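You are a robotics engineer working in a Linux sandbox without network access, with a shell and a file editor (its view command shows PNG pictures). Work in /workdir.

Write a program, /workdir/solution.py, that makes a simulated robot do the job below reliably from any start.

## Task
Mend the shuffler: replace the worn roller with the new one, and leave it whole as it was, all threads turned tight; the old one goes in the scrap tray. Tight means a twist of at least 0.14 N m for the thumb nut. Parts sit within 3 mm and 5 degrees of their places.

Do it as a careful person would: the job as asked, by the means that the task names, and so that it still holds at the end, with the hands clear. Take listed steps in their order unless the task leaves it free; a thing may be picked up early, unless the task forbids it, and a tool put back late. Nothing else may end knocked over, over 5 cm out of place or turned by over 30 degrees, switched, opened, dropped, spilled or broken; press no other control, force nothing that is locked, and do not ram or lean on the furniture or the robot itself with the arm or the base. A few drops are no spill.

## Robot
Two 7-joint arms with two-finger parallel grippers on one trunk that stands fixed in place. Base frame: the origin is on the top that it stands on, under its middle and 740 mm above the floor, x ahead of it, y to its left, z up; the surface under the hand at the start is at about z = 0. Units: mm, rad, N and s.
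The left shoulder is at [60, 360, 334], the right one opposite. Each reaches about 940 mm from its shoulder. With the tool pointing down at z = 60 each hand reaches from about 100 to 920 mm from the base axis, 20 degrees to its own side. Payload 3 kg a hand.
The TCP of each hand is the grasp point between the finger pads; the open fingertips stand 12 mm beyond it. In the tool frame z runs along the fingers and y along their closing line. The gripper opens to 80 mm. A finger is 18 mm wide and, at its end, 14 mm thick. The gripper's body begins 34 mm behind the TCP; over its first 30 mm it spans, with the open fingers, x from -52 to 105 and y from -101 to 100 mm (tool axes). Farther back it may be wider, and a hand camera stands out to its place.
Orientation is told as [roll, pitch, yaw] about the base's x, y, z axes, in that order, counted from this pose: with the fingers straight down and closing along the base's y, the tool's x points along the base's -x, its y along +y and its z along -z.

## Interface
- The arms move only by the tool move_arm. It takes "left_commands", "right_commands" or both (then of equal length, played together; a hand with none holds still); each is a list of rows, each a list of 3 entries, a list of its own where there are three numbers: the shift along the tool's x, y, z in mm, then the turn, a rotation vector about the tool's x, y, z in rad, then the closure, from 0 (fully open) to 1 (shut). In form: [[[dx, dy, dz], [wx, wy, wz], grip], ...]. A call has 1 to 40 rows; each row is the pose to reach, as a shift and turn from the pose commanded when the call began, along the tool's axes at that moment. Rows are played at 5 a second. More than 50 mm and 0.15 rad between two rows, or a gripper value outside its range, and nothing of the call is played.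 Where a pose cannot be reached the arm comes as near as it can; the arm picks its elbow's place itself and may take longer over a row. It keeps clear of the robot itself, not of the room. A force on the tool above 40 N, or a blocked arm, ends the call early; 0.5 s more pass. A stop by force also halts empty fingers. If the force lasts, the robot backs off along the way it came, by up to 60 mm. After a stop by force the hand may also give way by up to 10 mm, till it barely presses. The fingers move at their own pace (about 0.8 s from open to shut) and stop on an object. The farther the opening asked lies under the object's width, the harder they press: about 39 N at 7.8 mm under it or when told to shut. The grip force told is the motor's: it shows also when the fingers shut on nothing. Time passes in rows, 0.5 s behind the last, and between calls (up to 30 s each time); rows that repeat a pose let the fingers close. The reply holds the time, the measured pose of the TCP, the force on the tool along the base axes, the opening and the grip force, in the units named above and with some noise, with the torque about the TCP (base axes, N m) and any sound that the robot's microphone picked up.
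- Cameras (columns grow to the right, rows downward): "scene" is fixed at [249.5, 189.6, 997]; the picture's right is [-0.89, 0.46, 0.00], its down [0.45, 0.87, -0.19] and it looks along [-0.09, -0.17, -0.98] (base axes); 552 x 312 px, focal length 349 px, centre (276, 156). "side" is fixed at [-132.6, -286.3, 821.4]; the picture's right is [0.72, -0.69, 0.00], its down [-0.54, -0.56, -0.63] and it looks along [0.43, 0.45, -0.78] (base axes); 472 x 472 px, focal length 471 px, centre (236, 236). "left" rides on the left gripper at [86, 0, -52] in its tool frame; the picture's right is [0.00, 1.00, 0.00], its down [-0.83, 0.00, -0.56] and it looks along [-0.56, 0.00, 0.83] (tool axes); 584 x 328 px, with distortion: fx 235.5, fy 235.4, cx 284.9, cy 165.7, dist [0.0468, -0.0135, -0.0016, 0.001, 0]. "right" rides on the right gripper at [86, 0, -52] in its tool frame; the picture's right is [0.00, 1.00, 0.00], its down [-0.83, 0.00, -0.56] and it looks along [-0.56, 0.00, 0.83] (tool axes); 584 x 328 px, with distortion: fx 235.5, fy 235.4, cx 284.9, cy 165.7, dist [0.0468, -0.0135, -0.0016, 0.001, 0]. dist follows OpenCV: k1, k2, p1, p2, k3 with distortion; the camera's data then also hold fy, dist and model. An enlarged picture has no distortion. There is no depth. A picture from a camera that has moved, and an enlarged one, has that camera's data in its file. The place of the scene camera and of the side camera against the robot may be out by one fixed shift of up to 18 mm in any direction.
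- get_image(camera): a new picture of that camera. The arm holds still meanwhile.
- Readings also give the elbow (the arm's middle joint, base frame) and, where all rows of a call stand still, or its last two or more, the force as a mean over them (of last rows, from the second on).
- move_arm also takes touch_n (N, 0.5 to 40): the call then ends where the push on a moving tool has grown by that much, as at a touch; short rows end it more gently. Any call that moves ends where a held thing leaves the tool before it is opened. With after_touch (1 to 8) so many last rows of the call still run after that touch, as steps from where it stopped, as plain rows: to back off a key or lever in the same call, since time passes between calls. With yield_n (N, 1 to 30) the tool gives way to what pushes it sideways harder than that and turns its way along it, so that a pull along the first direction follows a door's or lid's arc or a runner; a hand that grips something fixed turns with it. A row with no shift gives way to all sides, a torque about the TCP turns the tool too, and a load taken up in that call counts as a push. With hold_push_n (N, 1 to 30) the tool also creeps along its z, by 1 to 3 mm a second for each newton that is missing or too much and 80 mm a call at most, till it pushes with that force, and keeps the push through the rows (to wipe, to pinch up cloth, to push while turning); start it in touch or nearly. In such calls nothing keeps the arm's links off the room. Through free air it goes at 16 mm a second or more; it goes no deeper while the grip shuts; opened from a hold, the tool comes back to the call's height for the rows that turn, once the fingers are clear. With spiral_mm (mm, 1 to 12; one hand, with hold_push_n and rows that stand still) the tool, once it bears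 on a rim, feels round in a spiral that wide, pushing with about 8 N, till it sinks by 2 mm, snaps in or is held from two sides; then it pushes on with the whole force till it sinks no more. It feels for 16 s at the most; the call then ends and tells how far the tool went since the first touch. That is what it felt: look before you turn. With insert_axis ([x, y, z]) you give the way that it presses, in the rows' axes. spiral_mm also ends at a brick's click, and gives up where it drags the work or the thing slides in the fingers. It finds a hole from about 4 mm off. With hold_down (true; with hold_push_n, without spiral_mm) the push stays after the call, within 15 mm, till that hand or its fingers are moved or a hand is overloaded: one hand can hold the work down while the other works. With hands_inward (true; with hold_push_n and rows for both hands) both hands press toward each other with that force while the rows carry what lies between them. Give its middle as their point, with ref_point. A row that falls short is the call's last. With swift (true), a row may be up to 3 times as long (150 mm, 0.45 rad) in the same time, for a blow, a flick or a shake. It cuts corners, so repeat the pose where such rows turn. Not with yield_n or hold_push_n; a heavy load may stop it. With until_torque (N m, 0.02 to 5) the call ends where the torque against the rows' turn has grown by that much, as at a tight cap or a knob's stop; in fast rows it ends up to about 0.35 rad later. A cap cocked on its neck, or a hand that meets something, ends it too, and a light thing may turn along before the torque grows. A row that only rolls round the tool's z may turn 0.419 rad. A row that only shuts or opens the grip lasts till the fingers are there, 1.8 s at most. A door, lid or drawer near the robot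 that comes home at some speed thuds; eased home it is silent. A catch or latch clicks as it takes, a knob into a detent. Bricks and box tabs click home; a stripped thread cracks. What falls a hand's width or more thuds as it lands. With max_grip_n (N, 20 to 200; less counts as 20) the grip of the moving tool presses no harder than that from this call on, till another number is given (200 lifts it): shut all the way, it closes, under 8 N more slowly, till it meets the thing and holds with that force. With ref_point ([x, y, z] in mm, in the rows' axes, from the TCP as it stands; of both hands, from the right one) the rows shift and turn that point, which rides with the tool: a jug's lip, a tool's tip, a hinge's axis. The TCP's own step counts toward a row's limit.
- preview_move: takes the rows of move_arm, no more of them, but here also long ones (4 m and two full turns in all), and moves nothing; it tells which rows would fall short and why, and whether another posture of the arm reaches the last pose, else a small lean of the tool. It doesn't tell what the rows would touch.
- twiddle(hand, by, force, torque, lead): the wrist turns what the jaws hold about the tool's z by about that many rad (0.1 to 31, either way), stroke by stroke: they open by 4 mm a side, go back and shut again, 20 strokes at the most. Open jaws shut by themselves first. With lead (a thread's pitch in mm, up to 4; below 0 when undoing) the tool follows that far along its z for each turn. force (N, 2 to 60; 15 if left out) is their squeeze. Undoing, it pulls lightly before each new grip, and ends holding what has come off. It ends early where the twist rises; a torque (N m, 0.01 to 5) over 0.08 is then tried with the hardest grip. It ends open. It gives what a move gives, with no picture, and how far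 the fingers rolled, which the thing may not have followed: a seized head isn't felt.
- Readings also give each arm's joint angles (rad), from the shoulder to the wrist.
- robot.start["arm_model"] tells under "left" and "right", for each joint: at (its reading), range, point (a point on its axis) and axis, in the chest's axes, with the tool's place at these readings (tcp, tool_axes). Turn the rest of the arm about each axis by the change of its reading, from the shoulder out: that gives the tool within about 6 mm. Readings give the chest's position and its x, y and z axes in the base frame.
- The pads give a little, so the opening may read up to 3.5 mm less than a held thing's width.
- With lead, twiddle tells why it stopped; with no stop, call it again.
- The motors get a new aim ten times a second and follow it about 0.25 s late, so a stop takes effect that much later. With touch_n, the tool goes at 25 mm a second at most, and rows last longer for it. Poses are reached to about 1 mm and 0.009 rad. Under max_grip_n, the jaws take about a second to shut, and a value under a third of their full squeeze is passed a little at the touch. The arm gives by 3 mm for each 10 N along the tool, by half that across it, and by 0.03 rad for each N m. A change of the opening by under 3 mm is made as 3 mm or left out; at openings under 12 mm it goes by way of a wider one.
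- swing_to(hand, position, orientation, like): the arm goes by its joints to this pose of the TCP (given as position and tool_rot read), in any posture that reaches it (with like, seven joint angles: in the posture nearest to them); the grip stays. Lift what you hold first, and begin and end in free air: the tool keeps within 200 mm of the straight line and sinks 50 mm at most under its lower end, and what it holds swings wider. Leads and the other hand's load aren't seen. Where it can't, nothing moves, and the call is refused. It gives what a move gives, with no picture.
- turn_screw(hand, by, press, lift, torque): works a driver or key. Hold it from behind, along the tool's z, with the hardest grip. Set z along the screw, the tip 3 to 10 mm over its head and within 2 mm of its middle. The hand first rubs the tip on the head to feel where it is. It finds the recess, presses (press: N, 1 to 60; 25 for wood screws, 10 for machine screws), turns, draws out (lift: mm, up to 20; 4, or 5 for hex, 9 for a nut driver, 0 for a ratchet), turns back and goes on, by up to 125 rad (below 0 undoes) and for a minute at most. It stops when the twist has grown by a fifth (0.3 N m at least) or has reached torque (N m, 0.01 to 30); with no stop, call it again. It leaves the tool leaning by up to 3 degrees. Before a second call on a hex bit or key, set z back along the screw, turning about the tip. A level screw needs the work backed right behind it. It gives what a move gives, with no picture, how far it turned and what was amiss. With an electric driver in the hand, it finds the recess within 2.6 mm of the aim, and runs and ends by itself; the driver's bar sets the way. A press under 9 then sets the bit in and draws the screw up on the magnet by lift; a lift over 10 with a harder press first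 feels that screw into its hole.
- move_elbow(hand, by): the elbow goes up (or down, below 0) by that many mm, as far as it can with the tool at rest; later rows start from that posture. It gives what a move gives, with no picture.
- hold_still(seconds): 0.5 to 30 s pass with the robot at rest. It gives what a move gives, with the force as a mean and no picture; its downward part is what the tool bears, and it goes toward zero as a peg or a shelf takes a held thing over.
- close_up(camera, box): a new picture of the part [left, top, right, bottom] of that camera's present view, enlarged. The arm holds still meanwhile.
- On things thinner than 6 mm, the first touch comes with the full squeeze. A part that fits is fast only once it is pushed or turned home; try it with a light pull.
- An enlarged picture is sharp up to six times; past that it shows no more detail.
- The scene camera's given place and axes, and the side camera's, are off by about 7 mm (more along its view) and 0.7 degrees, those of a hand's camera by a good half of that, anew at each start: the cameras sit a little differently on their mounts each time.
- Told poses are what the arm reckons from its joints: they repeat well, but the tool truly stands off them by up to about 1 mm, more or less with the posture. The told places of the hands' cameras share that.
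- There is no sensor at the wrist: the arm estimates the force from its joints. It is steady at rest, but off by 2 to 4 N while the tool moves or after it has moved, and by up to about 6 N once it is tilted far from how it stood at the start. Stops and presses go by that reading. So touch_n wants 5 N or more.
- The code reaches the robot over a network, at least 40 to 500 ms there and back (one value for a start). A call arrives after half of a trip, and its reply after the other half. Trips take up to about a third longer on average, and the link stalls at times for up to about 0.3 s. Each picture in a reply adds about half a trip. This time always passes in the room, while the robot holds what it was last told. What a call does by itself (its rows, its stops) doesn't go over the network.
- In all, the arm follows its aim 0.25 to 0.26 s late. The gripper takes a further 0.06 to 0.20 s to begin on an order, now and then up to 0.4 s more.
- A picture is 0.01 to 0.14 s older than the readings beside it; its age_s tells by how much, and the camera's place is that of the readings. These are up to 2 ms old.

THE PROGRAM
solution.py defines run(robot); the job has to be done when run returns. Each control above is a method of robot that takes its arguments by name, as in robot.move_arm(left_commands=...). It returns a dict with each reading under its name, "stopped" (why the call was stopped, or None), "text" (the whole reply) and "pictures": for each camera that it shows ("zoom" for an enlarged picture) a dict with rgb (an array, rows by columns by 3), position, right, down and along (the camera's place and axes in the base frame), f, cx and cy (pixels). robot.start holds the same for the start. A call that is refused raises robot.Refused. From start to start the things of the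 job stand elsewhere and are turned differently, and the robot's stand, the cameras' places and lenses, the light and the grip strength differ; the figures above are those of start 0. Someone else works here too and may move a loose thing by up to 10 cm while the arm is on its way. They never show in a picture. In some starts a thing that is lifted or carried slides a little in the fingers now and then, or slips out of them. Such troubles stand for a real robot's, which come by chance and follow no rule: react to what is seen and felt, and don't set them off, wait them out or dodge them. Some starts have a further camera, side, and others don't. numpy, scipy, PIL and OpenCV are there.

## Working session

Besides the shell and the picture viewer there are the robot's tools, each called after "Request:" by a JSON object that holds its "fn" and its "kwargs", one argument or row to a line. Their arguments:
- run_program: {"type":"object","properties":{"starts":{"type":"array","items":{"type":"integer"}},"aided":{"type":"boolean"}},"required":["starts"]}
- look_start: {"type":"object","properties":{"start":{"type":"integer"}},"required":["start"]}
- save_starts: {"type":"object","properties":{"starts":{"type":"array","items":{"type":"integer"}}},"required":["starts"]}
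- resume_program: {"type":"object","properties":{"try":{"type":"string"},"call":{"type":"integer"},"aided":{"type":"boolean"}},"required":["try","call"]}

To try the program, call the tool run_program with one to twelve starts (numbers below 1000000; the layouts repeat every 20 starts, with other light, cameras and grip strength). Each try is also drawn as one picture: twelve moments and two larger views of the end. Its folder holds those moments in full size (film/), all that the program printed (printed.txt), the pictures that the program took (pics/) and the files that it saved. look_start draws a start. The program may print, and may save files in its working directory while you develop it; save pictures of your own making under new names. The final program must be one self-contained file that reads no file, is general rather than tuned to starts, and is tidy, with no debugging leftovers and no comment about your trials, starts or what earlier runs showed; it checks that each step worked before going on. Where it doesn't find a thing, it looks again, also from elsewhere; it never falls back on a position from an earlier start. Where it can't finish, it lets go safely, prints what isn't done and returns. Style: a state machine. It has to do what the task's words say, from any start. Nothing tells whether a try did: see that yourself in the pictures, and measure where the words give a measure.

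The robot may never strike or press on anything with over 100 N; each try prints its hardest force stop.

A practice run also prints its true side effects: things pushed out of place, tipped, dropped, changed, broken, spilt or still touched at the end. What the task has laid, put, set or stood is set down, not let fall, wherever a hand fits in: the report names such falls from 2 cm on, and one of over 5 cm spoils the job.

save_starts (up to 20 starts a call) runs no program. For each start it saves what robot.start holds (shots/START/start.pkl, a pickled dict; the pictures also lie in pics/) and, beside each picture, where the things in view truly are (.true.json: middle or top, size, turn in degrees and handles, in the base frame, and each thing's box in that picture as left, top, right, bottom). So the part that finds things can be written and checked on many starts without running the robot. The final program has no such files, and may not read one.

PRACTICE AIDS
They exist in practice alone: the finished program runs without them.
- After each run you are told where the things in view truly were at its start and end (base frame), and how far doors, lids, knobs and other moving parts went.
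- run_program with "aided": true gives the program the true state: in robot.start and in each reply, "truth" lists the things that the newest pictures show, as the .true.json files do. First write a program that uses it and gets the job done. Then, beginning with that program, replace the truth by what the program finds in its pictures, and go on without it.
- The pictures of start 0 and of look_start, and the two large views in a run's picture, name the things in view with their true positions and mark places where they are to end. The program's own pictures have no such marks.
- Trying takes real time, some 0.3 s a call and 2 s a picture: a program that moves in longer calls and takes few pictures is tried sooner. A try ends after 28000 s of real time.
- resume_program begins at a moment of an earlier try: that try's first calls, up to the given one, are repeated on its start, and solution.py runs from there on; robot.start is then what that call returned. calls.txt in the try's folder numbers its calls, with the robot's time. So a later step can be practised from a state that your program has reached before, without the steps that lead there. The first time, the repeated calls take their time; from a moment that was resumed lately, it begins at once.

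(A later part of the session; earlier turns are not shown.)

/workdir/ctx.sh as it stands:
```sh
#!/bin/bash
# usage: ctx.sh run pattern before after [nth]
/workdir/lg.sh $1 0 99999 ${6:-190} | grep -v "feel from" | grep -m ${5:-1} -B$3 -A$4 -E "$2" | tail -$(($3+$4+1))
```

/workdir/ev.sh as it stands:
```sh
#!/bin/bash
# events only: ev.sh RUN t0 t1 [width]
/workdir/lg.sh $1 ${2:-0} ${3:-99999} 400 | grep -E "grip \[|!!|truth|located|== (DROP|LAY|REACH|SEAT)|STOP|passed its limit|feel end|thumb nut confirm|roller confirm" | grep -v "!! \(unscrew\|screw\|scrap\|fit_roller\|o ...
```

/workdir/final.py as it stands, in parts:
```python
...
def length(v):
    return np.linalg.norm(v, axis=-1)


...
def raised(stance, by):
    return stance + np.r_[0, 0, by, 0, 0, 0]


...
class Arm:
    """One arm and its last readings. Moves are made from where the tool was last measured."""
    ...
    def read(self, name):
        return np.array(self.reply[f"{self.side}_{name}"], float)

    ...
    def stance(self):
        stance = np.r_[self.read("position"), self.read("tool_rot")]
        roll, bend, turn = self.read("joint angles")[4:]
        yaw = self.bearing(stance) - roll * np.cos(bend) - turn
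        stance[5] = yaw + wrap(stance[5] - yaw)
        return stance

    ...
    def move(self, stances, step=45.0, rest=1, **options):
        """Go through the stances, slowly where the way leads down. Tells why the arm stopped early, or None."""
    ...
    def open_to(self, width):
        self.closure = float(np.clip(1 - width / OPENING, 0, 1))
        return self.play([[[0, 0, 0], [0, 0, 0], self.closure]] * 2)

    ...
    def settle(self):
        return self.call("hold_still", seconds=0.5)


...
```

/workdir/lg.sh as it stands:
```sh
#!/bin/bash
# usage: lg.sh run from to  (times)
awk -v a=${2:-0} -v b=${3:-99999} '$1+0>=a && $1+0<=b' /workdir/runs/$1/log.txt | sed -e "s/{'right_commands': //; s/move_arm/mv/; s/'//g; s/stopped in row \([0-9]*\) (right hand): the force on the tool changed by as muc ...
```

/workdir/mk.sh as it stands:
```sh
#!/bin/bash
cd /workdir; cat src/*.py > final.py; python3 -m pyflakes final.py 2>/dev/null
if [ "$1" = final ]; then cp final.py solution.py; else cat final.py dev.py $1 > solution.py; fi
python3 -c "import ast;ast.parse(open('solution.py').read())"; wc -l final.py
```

```bash
cd /workdir && ./lg.sh 021_start23 778 786 200 | grep "#"; awk '$2>778 && $2<786' runs/021_start23/calls.txt; cat > x2.py <<'EOF'
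def run(robot):
    arm = Arm.__new__(Arm); arm.robot, arm.side, arm.reply = robot, 'right', robot.start
    arm.shoulder = np.array([60., -360, 334]); arm.closure = 1 - 38 / 80
    def show(tag): print(tag, arm.reply['t'], arm.stance.round(2)[:3], arm.width, arm.read('gripper_force'), arm.reply['stopped'])
    show('start')
    arm.move([raised(arm.stance, -DEEP)], step=5.0); show('down')
    arm.open_to(0); show('shut')
    arm.move([raised(arm.stance, 22)], step=4.0, rest=0, touch_n=9.0); show('lift')
    for k in range(4):
        arm.move([raised(arm.stance, 0) + np.r_[0, 40 * (-1) ** k, 0, 0, 0, 0.5 * (-1) ** k]]); show('carry')
    robot.close_up(camera='right', box=[200, 60, 380, 260])
DEEP = 7
EOF
./mk.sh x2.py
```

```text
 780.1 #364 mv 2} -> [359.8, -0.2, 43.3] [-0.003, 0.003, 1.632] F [-1.8, 1.1, 0.8] w 38.1 0.0 el [220, -243, 593] 
 781.5 #365 mv 4, touch_n: 7.0} -> [359.2, -0.6, 23.3] [-0.002, -0.004, 1.63] F [0.4, 0.1, -0.1] w 38.1 0.0 el [231, -232, 581] 
 783.0 #366 mv 2} -> [359.2, -0.6, 23.5] [0.005, -0.004, 1.63] F [1.4, 0.5, -0.2] w 20.9 39.3 el [232, -234, 580] 
 784.6 #367 mv 6, touch_n: 9.0} -> [359.0, -0.5, 45.3] [0.004, -0.004, 1.63] F [-0.9, 0.2, -0.2] w 0.0 30.1 el [221, -245, 594] >> stopped in row 6 (right hand): the held thing left the tool; the comm
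 785.6 #368 mv 2} -> [358.7, -0.2, 75.1] [0.004, -0.004, 1.63] F [0.2, 0.3, 0.3] w 0.0 30.0 el [201, -260, 610] 
362 778.9 s hold_still
363 779.0 s close_up
364 780.1 s move_arm
365 781.5 s move_arm
366 783.0 s move_arm
367 784.6 s move_arm
368 785.6 s move_arm
1805 final.py
```

Request:
{"fn": "resume_program", "kwargs": {
  "try": "021_start23",
  "call": 365,
  "aided": true
}}

```text
start 23: the program ran to its end; ended at 793 s after 8 calls; force stops 0; side effects: cs nut0 is still touched; picture: runs/025_start23/film.png
truly, at the start (base frame, mm): card shuffler middle [228.0, 97.0, 46.0], turned -141.0 degrees; card feeder middle [264.0, 126.0, 90.0], turned -141.0 degrees; feed roller middle [283.0, 142.0, 69.0], turned -141.0 degrees; new roller middle [216.0, 288.0, 19.0], turned -70.0 degrees; thumb nut middle [228.0, 172.0, 91.0], turned -141.0 degrees; thumb nut middle [301.0, 82.0, 91.0], turned -141.0 degrees; worn roller middle [244.0, 111.0, 69.0], turned -141.0 degrees; scrap tray top [255.0, -200.0, 4.0], turned -90.0 degrees; leaflet middle [598.0, 137.0, 133.0], turned -92.0 degrees
truly, at the end (base frame, mm): card shuffler middle [227.0, 94.0, 46.0], turned -142.0 degrees; card feeder middle [263.0, 123.0, 90.0], turned -142.0 degrees; feed roller middle [283.0, 138.0, 69.0], turned -142.0 degrees; new roller middle [244.0, 108.0, 69.0], turned -142.0 degrees; thumb nut middle [360.0, -2.0, 20.0], turned -86.0 degrees; thumb nut middle [299.0, -40.0, 12.0], turned 96.0 degrees; worn roller middle [252.0, -184.0, 15.0], turned -49.0 degrees; scrap tray top [255.0, -200.0, 4.0], turned -90.0 degrees; scrap tray middle [255.0, -200.0, 13.0], turned -90.0 degrees; leaflet middle [598.0, 137.0, 133.0], turned -92.0 degrees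; roller rest middle [216.0, 289.0, 11.0], turned -70.0 degrees
start 781.5 [359.   -0.3  23.2] 38.1 0.0 None
down 782.8 [359.1  -0.8  16.4] 38.1 0.0 None
shut 784.2 [358.9  -0.7  16.4] 21.1 38.8 None
lift 786.0 [359.2  -0.7  38.4] 20.2 39.1 None
carry 787.6 [359.2  39.7  38.5] 20.2 38.7 None
carry 789.2 [359.3  -0.2  38.3] 20.2 39.5 None
carry 790.9 [359.7  39.4  38.4] 20.2 38.8 None
carry 792.5 [359.8  -0.3  38.9] 20.2 39.5 None
```

```bash
cd /workdir && grep -B12 "left the tool" runs/019_start35/log.txt | grep "#" | cut -c1-150; t=$(grep "left the tool" runs/019_start35/log.txt | head -1 | awk '{print $1}'); awk -v t=$t '$2>t-14 && $2<=t' runs/019_start35/calls.txt | tr '\n' ';'; echo; grep -B12 "left the tool" runs/019_start27/log.txt | grep "#" | cut -c1-150
```

```text
 1212.2    #472 move_arm {'right_commands': 1} -> [419.8, -181.6, 43.8] [0.0, 0.003, 1.37] F [-1.1, -0.7, 0.5] w 38.0 0.0 el [189, -249, 612]  
 1214.0    #473 move_arm {'right_commands': 5, 'touch_n': 7.0} -> [420.2, -181.3, 23.4] [-0.002, -0.003, 1.372] F [-1.6, -1.2, -0.5] w 38.0 0.2 el [20
 1215.7    #474 move_arm {'right_commands': 2} -> [420.0, -181.2, 23.5] [0.0, -0.004, 1.38] F [-1.6, -1.4, -0.1] w 22.1 47.8 el [208, -241, 599]  
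 1217.7    #475 move_arm {'right_commands': 6, 'touch_n': 9.0} -> [420.2, -181.8, 45.4] [-0.002, -0.004, 1.38] F [-2.4, -3.2, -2.3] w 22.1 47.5 el [19
 1219.1    #476 move_arm {'right_commands': 3} -> [419.4, -180.9, 65.2] [-0.002, -0.004, 1.38] F [-1.9, -2.1, -1.6] w 22.1 47.7 el [174, -265, 625]  
 1225.5    #480 move_arm {'right_commands': 28} -> [391.2, -16.9, 110.4] [0.003, -0.028, 3.006] F [-0.6, -0.6, -1.3] w 0.0 37.1 el [159, -250, 625] >>
472 1212.2 s move_arm;473 1214.0 s move_arm;474 1215.7 s move_arm;475 1217.7 s move_arm;476 1219.1 s move_arm;477 1220.4 s hold_still;478 1220.8 s close_up;479 1221.4 s preview_move;480 1225.5 s move_arm;
  271.8    #55 twiddle {'hand': 'right', 'by': -31, 'lead': -1.0, 'force': 35} -> [218.6, 121.5, 114.2] [0.01, -0.012, -0.986] F [0.3, -0.4, -0.2] w 2
  273.0    #56 move_arm {'right_commands': 2} -> [218.8, 121.4, 115.2] [0.01, -0.012, -0.986] F [0.5, -0.6, -0.2] w 21.8 44.1 el [282, -274, 557]  
  275.0    #57 move_arm {'right_commands': 6, 'touch_n': 9.0} -> [218.2, 121.1, 136.9] [0.01, -0.012, -0.988] F [0.2, -0.1, -0.4] w 21.8 44.6 el [275,
  276.3    #58 move_arm {'right_commands': 3} -> [218.6, 121.5, 156.8] [0.01, -0.012, -0.986] F [0.8, -0.7, -0.2] w 21.8 44.3 el [269, -292, 575]  
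  281.9    #63 move_elbow {'hand': 'right', 'by': 300} -> [218.9, 121.4, 157.1] [0.011, -0.012, -0.988] F [0.2, -0.2, 0.8] w 21.8 44.3 el [203, -269, 
  288.5    #65 move_arm {'right_commands': 27} -> [293.7, 11.1, 114.2] [0.007, -0.033, 2.66] F [-0.8, 0.0, 0.4] w 21.8 43.9 el [155, -278, 636]  
  293.4    #66 move_arm {'right_commands': 23} -> [362.4, -93.9, 69.3] [0.005, -0.047, 0.159] F [0.3, 0.2, -1.0] w 0.0 32.0 el [171, -272, 629] >> sto
```

```bash
cd /workdir && cat > x2.py <<'EOF'
def run(robot):
    arm = Arm.__new__(Arm); arm.robot, arm.side, arm.reply = robot, 'right', robot.start
    arm.shoulder = np.array([60., -360, 334]); arm.closure = 1 - 38 / 80
    def show(tag):
        o = robot.close_up(camera='right', box=[200, 60, 380, 260])
        z = [round(arm.stance[2] - t['centre'][2], 1) for t in o.get('truth', []) if 'nut' in t['name'] and length(np.array(t['centre']) - arm.stance[:3]) < 40]
        print(tag, arm.reply['t'], arm.stance.round(1)[:3], arm.width, z, (arm.reply['stopped'] or '')[:70])
    g = arm.stance; g[2] = 14.5
    arm.move([g], step=6.0, rest=0, touch_n=7.0)
    arm.open_to(0); show('shut')
    arm.move([raised(arm.stance, 22)], step=4.0, rest=0, touch_n=9.0); show('lift')
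    arm.move([raised(arm.stance, 22)], step=15.0); arm.settle(); show('lift')
    a = arm.stance
    arm.move([np.r_[391, -17, 110, 0, 0, 3.0]]); show('carry')
    arm.move([a]); show('carry')
    arm.move([np.r_[391, -17, 110, 0, 0, 3.0]]); show('carry')
    arm.move([a]); show('carry')
EOF
./mk.sh x2.py
```

```text
1805 final.py
```

Request:
{"fn": "resume_program", "kwargs": {
  "try": "019_start35",
  "call": 472,
  "aided": true
}}

```text
start 35: the program ran to its end; ended at 1238 s after 16 calls; force stops 0; side effects: none; picture: runs/026_start35/film.png
truly, at the start (base frame, mm): card shuffler middle [328.0, 75.0, 46.0], turned -73.0 degrees; card feeder middle [314.0, 119.0, 90.0], turned -73.0 degrees; feed roller middle [307.0, 143.0, 69.0], turned -73.0 degrees; new roller middle [193.0, 294.0, 19.0], turned -92.0 degrees; thumb nut middle [259.0, 103.0, 91.0], turned -73.0 degrees; thumb nut middle [370.0, 137.0, 91.0], turned -73.0 degrees; worn roller middle [321.0, 96.0, 69.0], turned -73.0 degrees; scrap tray top [305.0, -150.0, 4.0], turned -90.0 degrees; leaflet middle [586.0, 136.0, 133.0], turned -97.0 degrees; scrap tray middle [305.0, -150.0, 13.0], turned -90.0 degrees
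truly, at the end (base frame, mm): card shuffler middle [324.0, 72.0, 46.0], turned -71.0 degrees; card feeder middle [310.0, 115.0, 90.0], turned -71.0 degrees; feed roller middle [301.0, 139.0, 69.0], turned -71.0 degrees; new roller middle [317.0, 93.0, 69.0], turned 109.0 degrees; thumb nut middle [254.0, 97.0, 91.0], turned 101.0 degrees; thumb nut middle [404.0, -140.0, 11.0], turned -174.0 degrees; worn roller middle [302.0, -151.0, 15.0], turned -41.0 degrees; scrap tray top [302.0, -151.0, 4.0], turned -90.0 degrees; scrap tray middle [302.0, -151.0, 13.0], turned -90.0 degrees; leaflet middle [586.0, 136.0, 133.0], turned -97.0 degrees
shut 1215.9 [ 419.8 -181.8   14.1] 22.8 [np.float64(2.1)] 
lift 1218.4 [ 419.4 -182.    35.8] 22.8 [np.float64(1.8)] 
lift 1221.6 [ 419.9 -181.4   57.6] 22.8 [np.float64(1.6)] 
carry 1225.2 [390.4 -17.4 109.6] 0.0 [] stopped in row 13 (right hand): the held thing left the tool; the comm
carry 1229.1 [ 419.8 -181.8   57.7] 0.0 [] 
carry 1233.0 [390.5 -16.7 110.3] 0.0 [] 
carry 1236.9 [ 419.3 -181.5   57.3] 0.0 []
```

```bash
cd /workdir && ./ctx.sh 024_start100002 'INJECTED' 0 400 1 230 | grep -E "INJECT|located|truth.*worn|grip \[|TOUCH|STOP|passed|feel end|!! reach" | sed -e 's/card shuffler[^;]*; //' | head -30; echo; ./ev.sh 024_start100008 0 99999 | tail -52 | head -24
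```

```text
 643.5 !! INJECTED DROP at [360.2, -36.0, 99.0] row 11
 647.3 truth worn roller [370, -11, 27] -47/18
 677.8 located worn roller [369.9 -10.7 26.5 -0.4 -0. -47.5] None centre [370. -10.8 26.5] tilt 0 
 717.4 feel end err [-0.26 0.19 -0.03 0. 0. -0. ]
 719.1 #233 mv 4, touch_n: 7.0} -> [370.7, -10.2, 35.6] [-0.009, 0.002, 0.74] F [-0.3, 1.8, 1.0] w 37.1 0.0 q56 [-0.4, 0.3] >> TOUCH 
 719.1 feel end err [ 0.75 0.5 4.08 -0.01 -0.01 -0. ]
 720.4 !! reach_round Retry(the fingers met something at the worn roller)
 758.3 feel end err [ 0.95 0.32 0.21 0. -0. -0. ]
 761.2 feel end err [-0.27 0.2 0.11 0. -0. -0. ]
 763.1 #264 mv 5, touch_n: 7.0} -> [364.0, -15.9, 35.7] [-0.002, 0.007, 0.738] F [-0.4, 0.9, -0.3] w 37.1 0.0 q56 [-0.5, 0.3] >> TOUCH 
 763.1 feel end err [-0.05 0.2 4.11 -0. -0. -0. ]
 764.4 !! reach_round Retry(the fingers met something at the worn roller)
 807.3 feel end err [ 0.54 0.19 -0.53 0. -0. -0. ]
 808.9 #296 mv 4, touch_n: 7.0} -> [369.6, -10.8, 36.5] [0.002, 0.007, 0.916] F [0.5, 1.6, 0.6] w 42.1 0.0 q56 [-0.4, 0.3] >> stopped in row 4 (right hand): the force on the tool passed its limit at 40 N (the readings are from aft
 808.9 feel end err [-0.35 -0.1 4.97 0. -0. -0.01]
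 810.0 !! reach_round Retry(the fingers met something at the worn roller)
 851.3 feel end err [ 0.14 -0.41 -0.62 0. 0.01 0. ]
 853.0 #327 mv 4, touch_n: 7.0} -> [370.0, -11.1, 36.1] [-0.005, 0.005, 0.557] F [0.2, 1.0, 0.1] w 42.1 0.0 q56 [-0.6, 0.3] >> TOUCH 
 853.0 feel end err [ 0.05 -0.4 4.58 -0. -0. -0.01]
 854.1 !! reach_round Retry(the fingers met something at the worn roller)
 896.3 feel end err [ 0.67 -0.23 -0.89 -0. 0. 0. ]
 897.9 #359 mv 4, touch_n: 7.0} -> [364.8, -16.4, 36.0] [0.001, 0.009, 0.925] F [-0.3, 0.9, 0.8] w 42.1 0.1 q56 [-0.6, 0.3] >> stopped in row 4 (right hand): the force on the tool passed its limit at 40 N (the readings are from af
 897.9 feel end err [-0.32 0.67 4.42 -0. 0. 0. ]
 899.1 !! reach_round Retry(the fingers met something at the worn roller)
 942.1 feel end err [ 0.04 -0.11 -0.12 -0. -0. 0.01]
 943.7 #391 mv 4, touch_n: 7.0} -> [370.6, -10.1, 35.9] [0.0, 0.004, 1.07] F [0.4, 1.3, 0.9] w 42.1 0.0 q56 [-0.4, 0.3] >> stopped in row 4 (right hand): the force on the tool passed its limit at 40 N (the readings are from after 
 943.7 feel end err [ 0.65 0.6 4.38 -0. -0. -0. ]
 944.7 !! reach_round Retry(the fingers met something at the worn roller)
 975.4 feel end err [-0.06 0.29 -0.46 0. -0. -0. ]
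 977.1 #419 mv 4, touch_n: 7.0} -> [376.2, -4.6, 36.0] [0.0, 0.005, 0.742] F [-0.2, 1.2, 1.1] w 38.9 0.0 q56 [-0.2, 0.3] >> TOUCH 

 410.6 == REACH_ROUND thumb nut
 414.7 fit060 thumb nut confirm share 0.99 [269.7 99.9 6.7 75.4 -0. -64.2] d [-0.02 0.28 -0.05 0.2 -0.06 -0. ] 0.0s
 419.2 fit061 thumb nut confirm share 0.99 [269.4 99.5 6.7 75.2 -0. -64.2] d [ 0.19 0.14 0.35 0.04 -0.01 0. ] 0.0s
 420.4 !! reach_round NoWay(there is no clear way there)
 427.5 == REACH_ROUND thumb nut
 432.4 fit065 thumb nut confirm share 0.98 [269.7 99.8 6.7 75.4 -0. -64.2] d [ 0.1 0.19 0.03 0.2 -0.04 0. ] 0.0s
 437.1 fit066 thumb nut confirm share 1.00 [269.8 99.9 6.7 75.3 -0. -64.3] d [ 0.08 0.32 -0.08 0.11 -0.1 0. ] 0.0s
 438.4 !! reach_round NoWay(there is no clear way there)
 445.6 == REACH_ROUND thumb nut
 450.3 fit070 thumb nut confirm share 1.00 [269.6 99.7 6.6 75.4 -0. -64.2] d [ 0.12 0.12 0.11 0.17 -0.06 -0. ] 0.0s
 455.7 fit071 thumb nut confirm share 0.96 [270. 99.7 6.4 74.9 0. -64. ] d [ 0.31 0.02 -0.26 -0.31 0.16 -0. ] 0.0s
 456.9 !! reach_round NoWay(there is no clear way there)
 464.1 == REACH_ROUND thumb nut
 469.7 fit073 thumb nut confirm share 0.99 [269.7 99.7 6.6 75.4 0. -64.1] d [ 0.15 0.18 0.05 0.21 0.02 -0. ] 0.0s
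 475.6 fit074 thumb nut confirm share 0.97 [270. 99.6 6.1 74.4 0.1 -63.9] d [ 0.33 -0.34 -0.31 -0.77 0.23 -0. ] 0.0s
 476.9 !! reach_round NoWay(there is no clear way there)
 483.6 == REACH_ROUND thumb nut
 487.9 fit076 thumb nut confirm share 0.86 [269.8 99.7 6.7 74.9 -0. -64.3] d [ 0.27 0.28 -0.04 -0.28 -0.15 -0. ] 0.0s
 495.2 fit077 thumb nut confirm share 0.99 [269.7 99.8 6.7 75.4 -0. -64.3] d [ 0.1 0.23 0.04 0.2 -0.1 -0. ] 0.0s
 496.4 !! reach_round NoWay(there is no clear way there)
 503.4 == REACH_ROUND thumb nut
 507.2 fit079 thumb nut confirm share 0.99 [269.6 99.7 6.6 75.4 -0. -64.2] d [ 0.14 0.12 0.16 0.24 -0.08 0. ] 0.0s
 512.5 fit080 thumb nut confirm share 0.96 [270.3 99.4 7.1 74.6 0. -64.1] d [ 0.68 0.68 -0.22 -0.61 0.01 -0. ] 0.0s
 514.0 !! reach_round NoWay(there is no clear way there)
```

```bash
cd /workdir && for r in 100005 100010 100011 100013; do echo "== $r"; grep -E "located card feeder|INJECTED" runs/024_start$r/log.txt | tail -2 | cut -c1-200; grep -o "card feeder \[[-0-9, ]*\] [-0-9]*/[0-9]*" runs/024_start$r/log.txt | tail -1; grep "overlays up to" runs/024_start$r/log.txt | tail -1;  grep preview runs/024_start$r/log.txt | tail -1 | cut -c1-200; done; grep -E "INJECTED|located" runs/024_start100003/log.txt | head -3 | cut -c1-400; cat ims.py
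```

```text
== 100005
  728.5 !! INJECTED DROP at [369.8, -28.0, 87.4] row 11
  761.3    located card feeder [361.9 -27.4  22.3   0.  -22.1 -83.5] None centre [361.3 -22.9  36.3] tilt 22 
card feeder [361, -22, 37] -83/22
  761.3    overlays up to 223
 1024.8    preview right hand would fall short: row 1 (row 1: the arm can't take that pose from this posture; short by 17.0 mm and 0.0 rad; another posture of the arm reaches the last pose)
== 100010
  711.4 !! INJECTED DROP at [258.8, 18.8, 119.2] row 4
  900.2    located card feeder [265.2  -2.7  66.6   5.4  -7.5 -68.5] None centre [263.6  -2.4  81.3] tilt 9 
card feeder [264, -2, 82] -69/9
  900.2    overlays up to 325
== 100011
  793.8 !! INJECTED DROP at [245.2, -49.7, 169.6] row 4
  839.5    located card feeder [ 280.7 -203.3   34.1  177.8    6.4  -19.6] None centre [ 280.  -203.7   19.4] tilt 173 
card feeder [279, -204, 19] -20/173
  839.5    overlays up to 249
  687.2    preview right hand would fall short: row 14, 15, 16, 17, 18 (row 14: joint 1, 7 at its end (1 is at the shoulder); short by 2.0 mm and 0.227 rad; another posture of the arm reach
== 100013
  778.0 !! INJECTED DROP at [435.4, -57.8, 163.5] row 5
  833.3    located card feeder [441.9  45.6   0.    0.    0.    0. ] 0.0 centre [442.9  45.6  14.7] tilt 0 
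card feeder [433, 43, 60] 151/90
  833.3    overlays up to 128
  306.6 !! INJECTED DROP at [288.0, 91.9, 159.5] row 21
  512.9    located thumb nut [228.2 266.7   4.    0.    0.    0. ] None centre [228.2 266.7  15.9] tilt 0 
  865.2    located thumb nut [265.2 148.   73.8   0.    0.    0. ] None centre [265.2 148.   85.7] tilt 0 
import sys,cv2,numpy as np,glob
nc=int(sys.argv[1]); fs=[]; run=None
for a in sys.argv[2:]:
    if '_start' in a and '/' not in a: run=a
    elif a.isdigit(): fs.append((f'/workdir/runs/{run}/fit{int(a):03d}.jpg',run[-3:]+' '+a))
    else: fs.append((a,a[-18:]))
W=1500//nc; ims=[]
for f,l in fs:
    im=cv2.imread(f)
    if im is None: im=np.zeros((100,100,3),'u1')
    s=min(W/im.shape[1],W*.75/im.shape[0]); im=cv2.resize(im,None,fx=s,fy=s,interpolation=cv2.INTER_AREA); cv2.putText(im,l,(4,16),0,.55,(255,255,255),1,cv2.LINE_AA); ims.append(im)
H=max(i.shape[0] for i in ims); M=np.zeros((H*-(-len(ims)//nc),W*nc,3),'u1')
for k,i in enumerate(ims): M[k//nc*H:k//nc*H+i.shape[0],k%nc*W:k%nc*W+i.shape[1]]=i
cv2.imwrite('/workdir/v/a.png',M)
```

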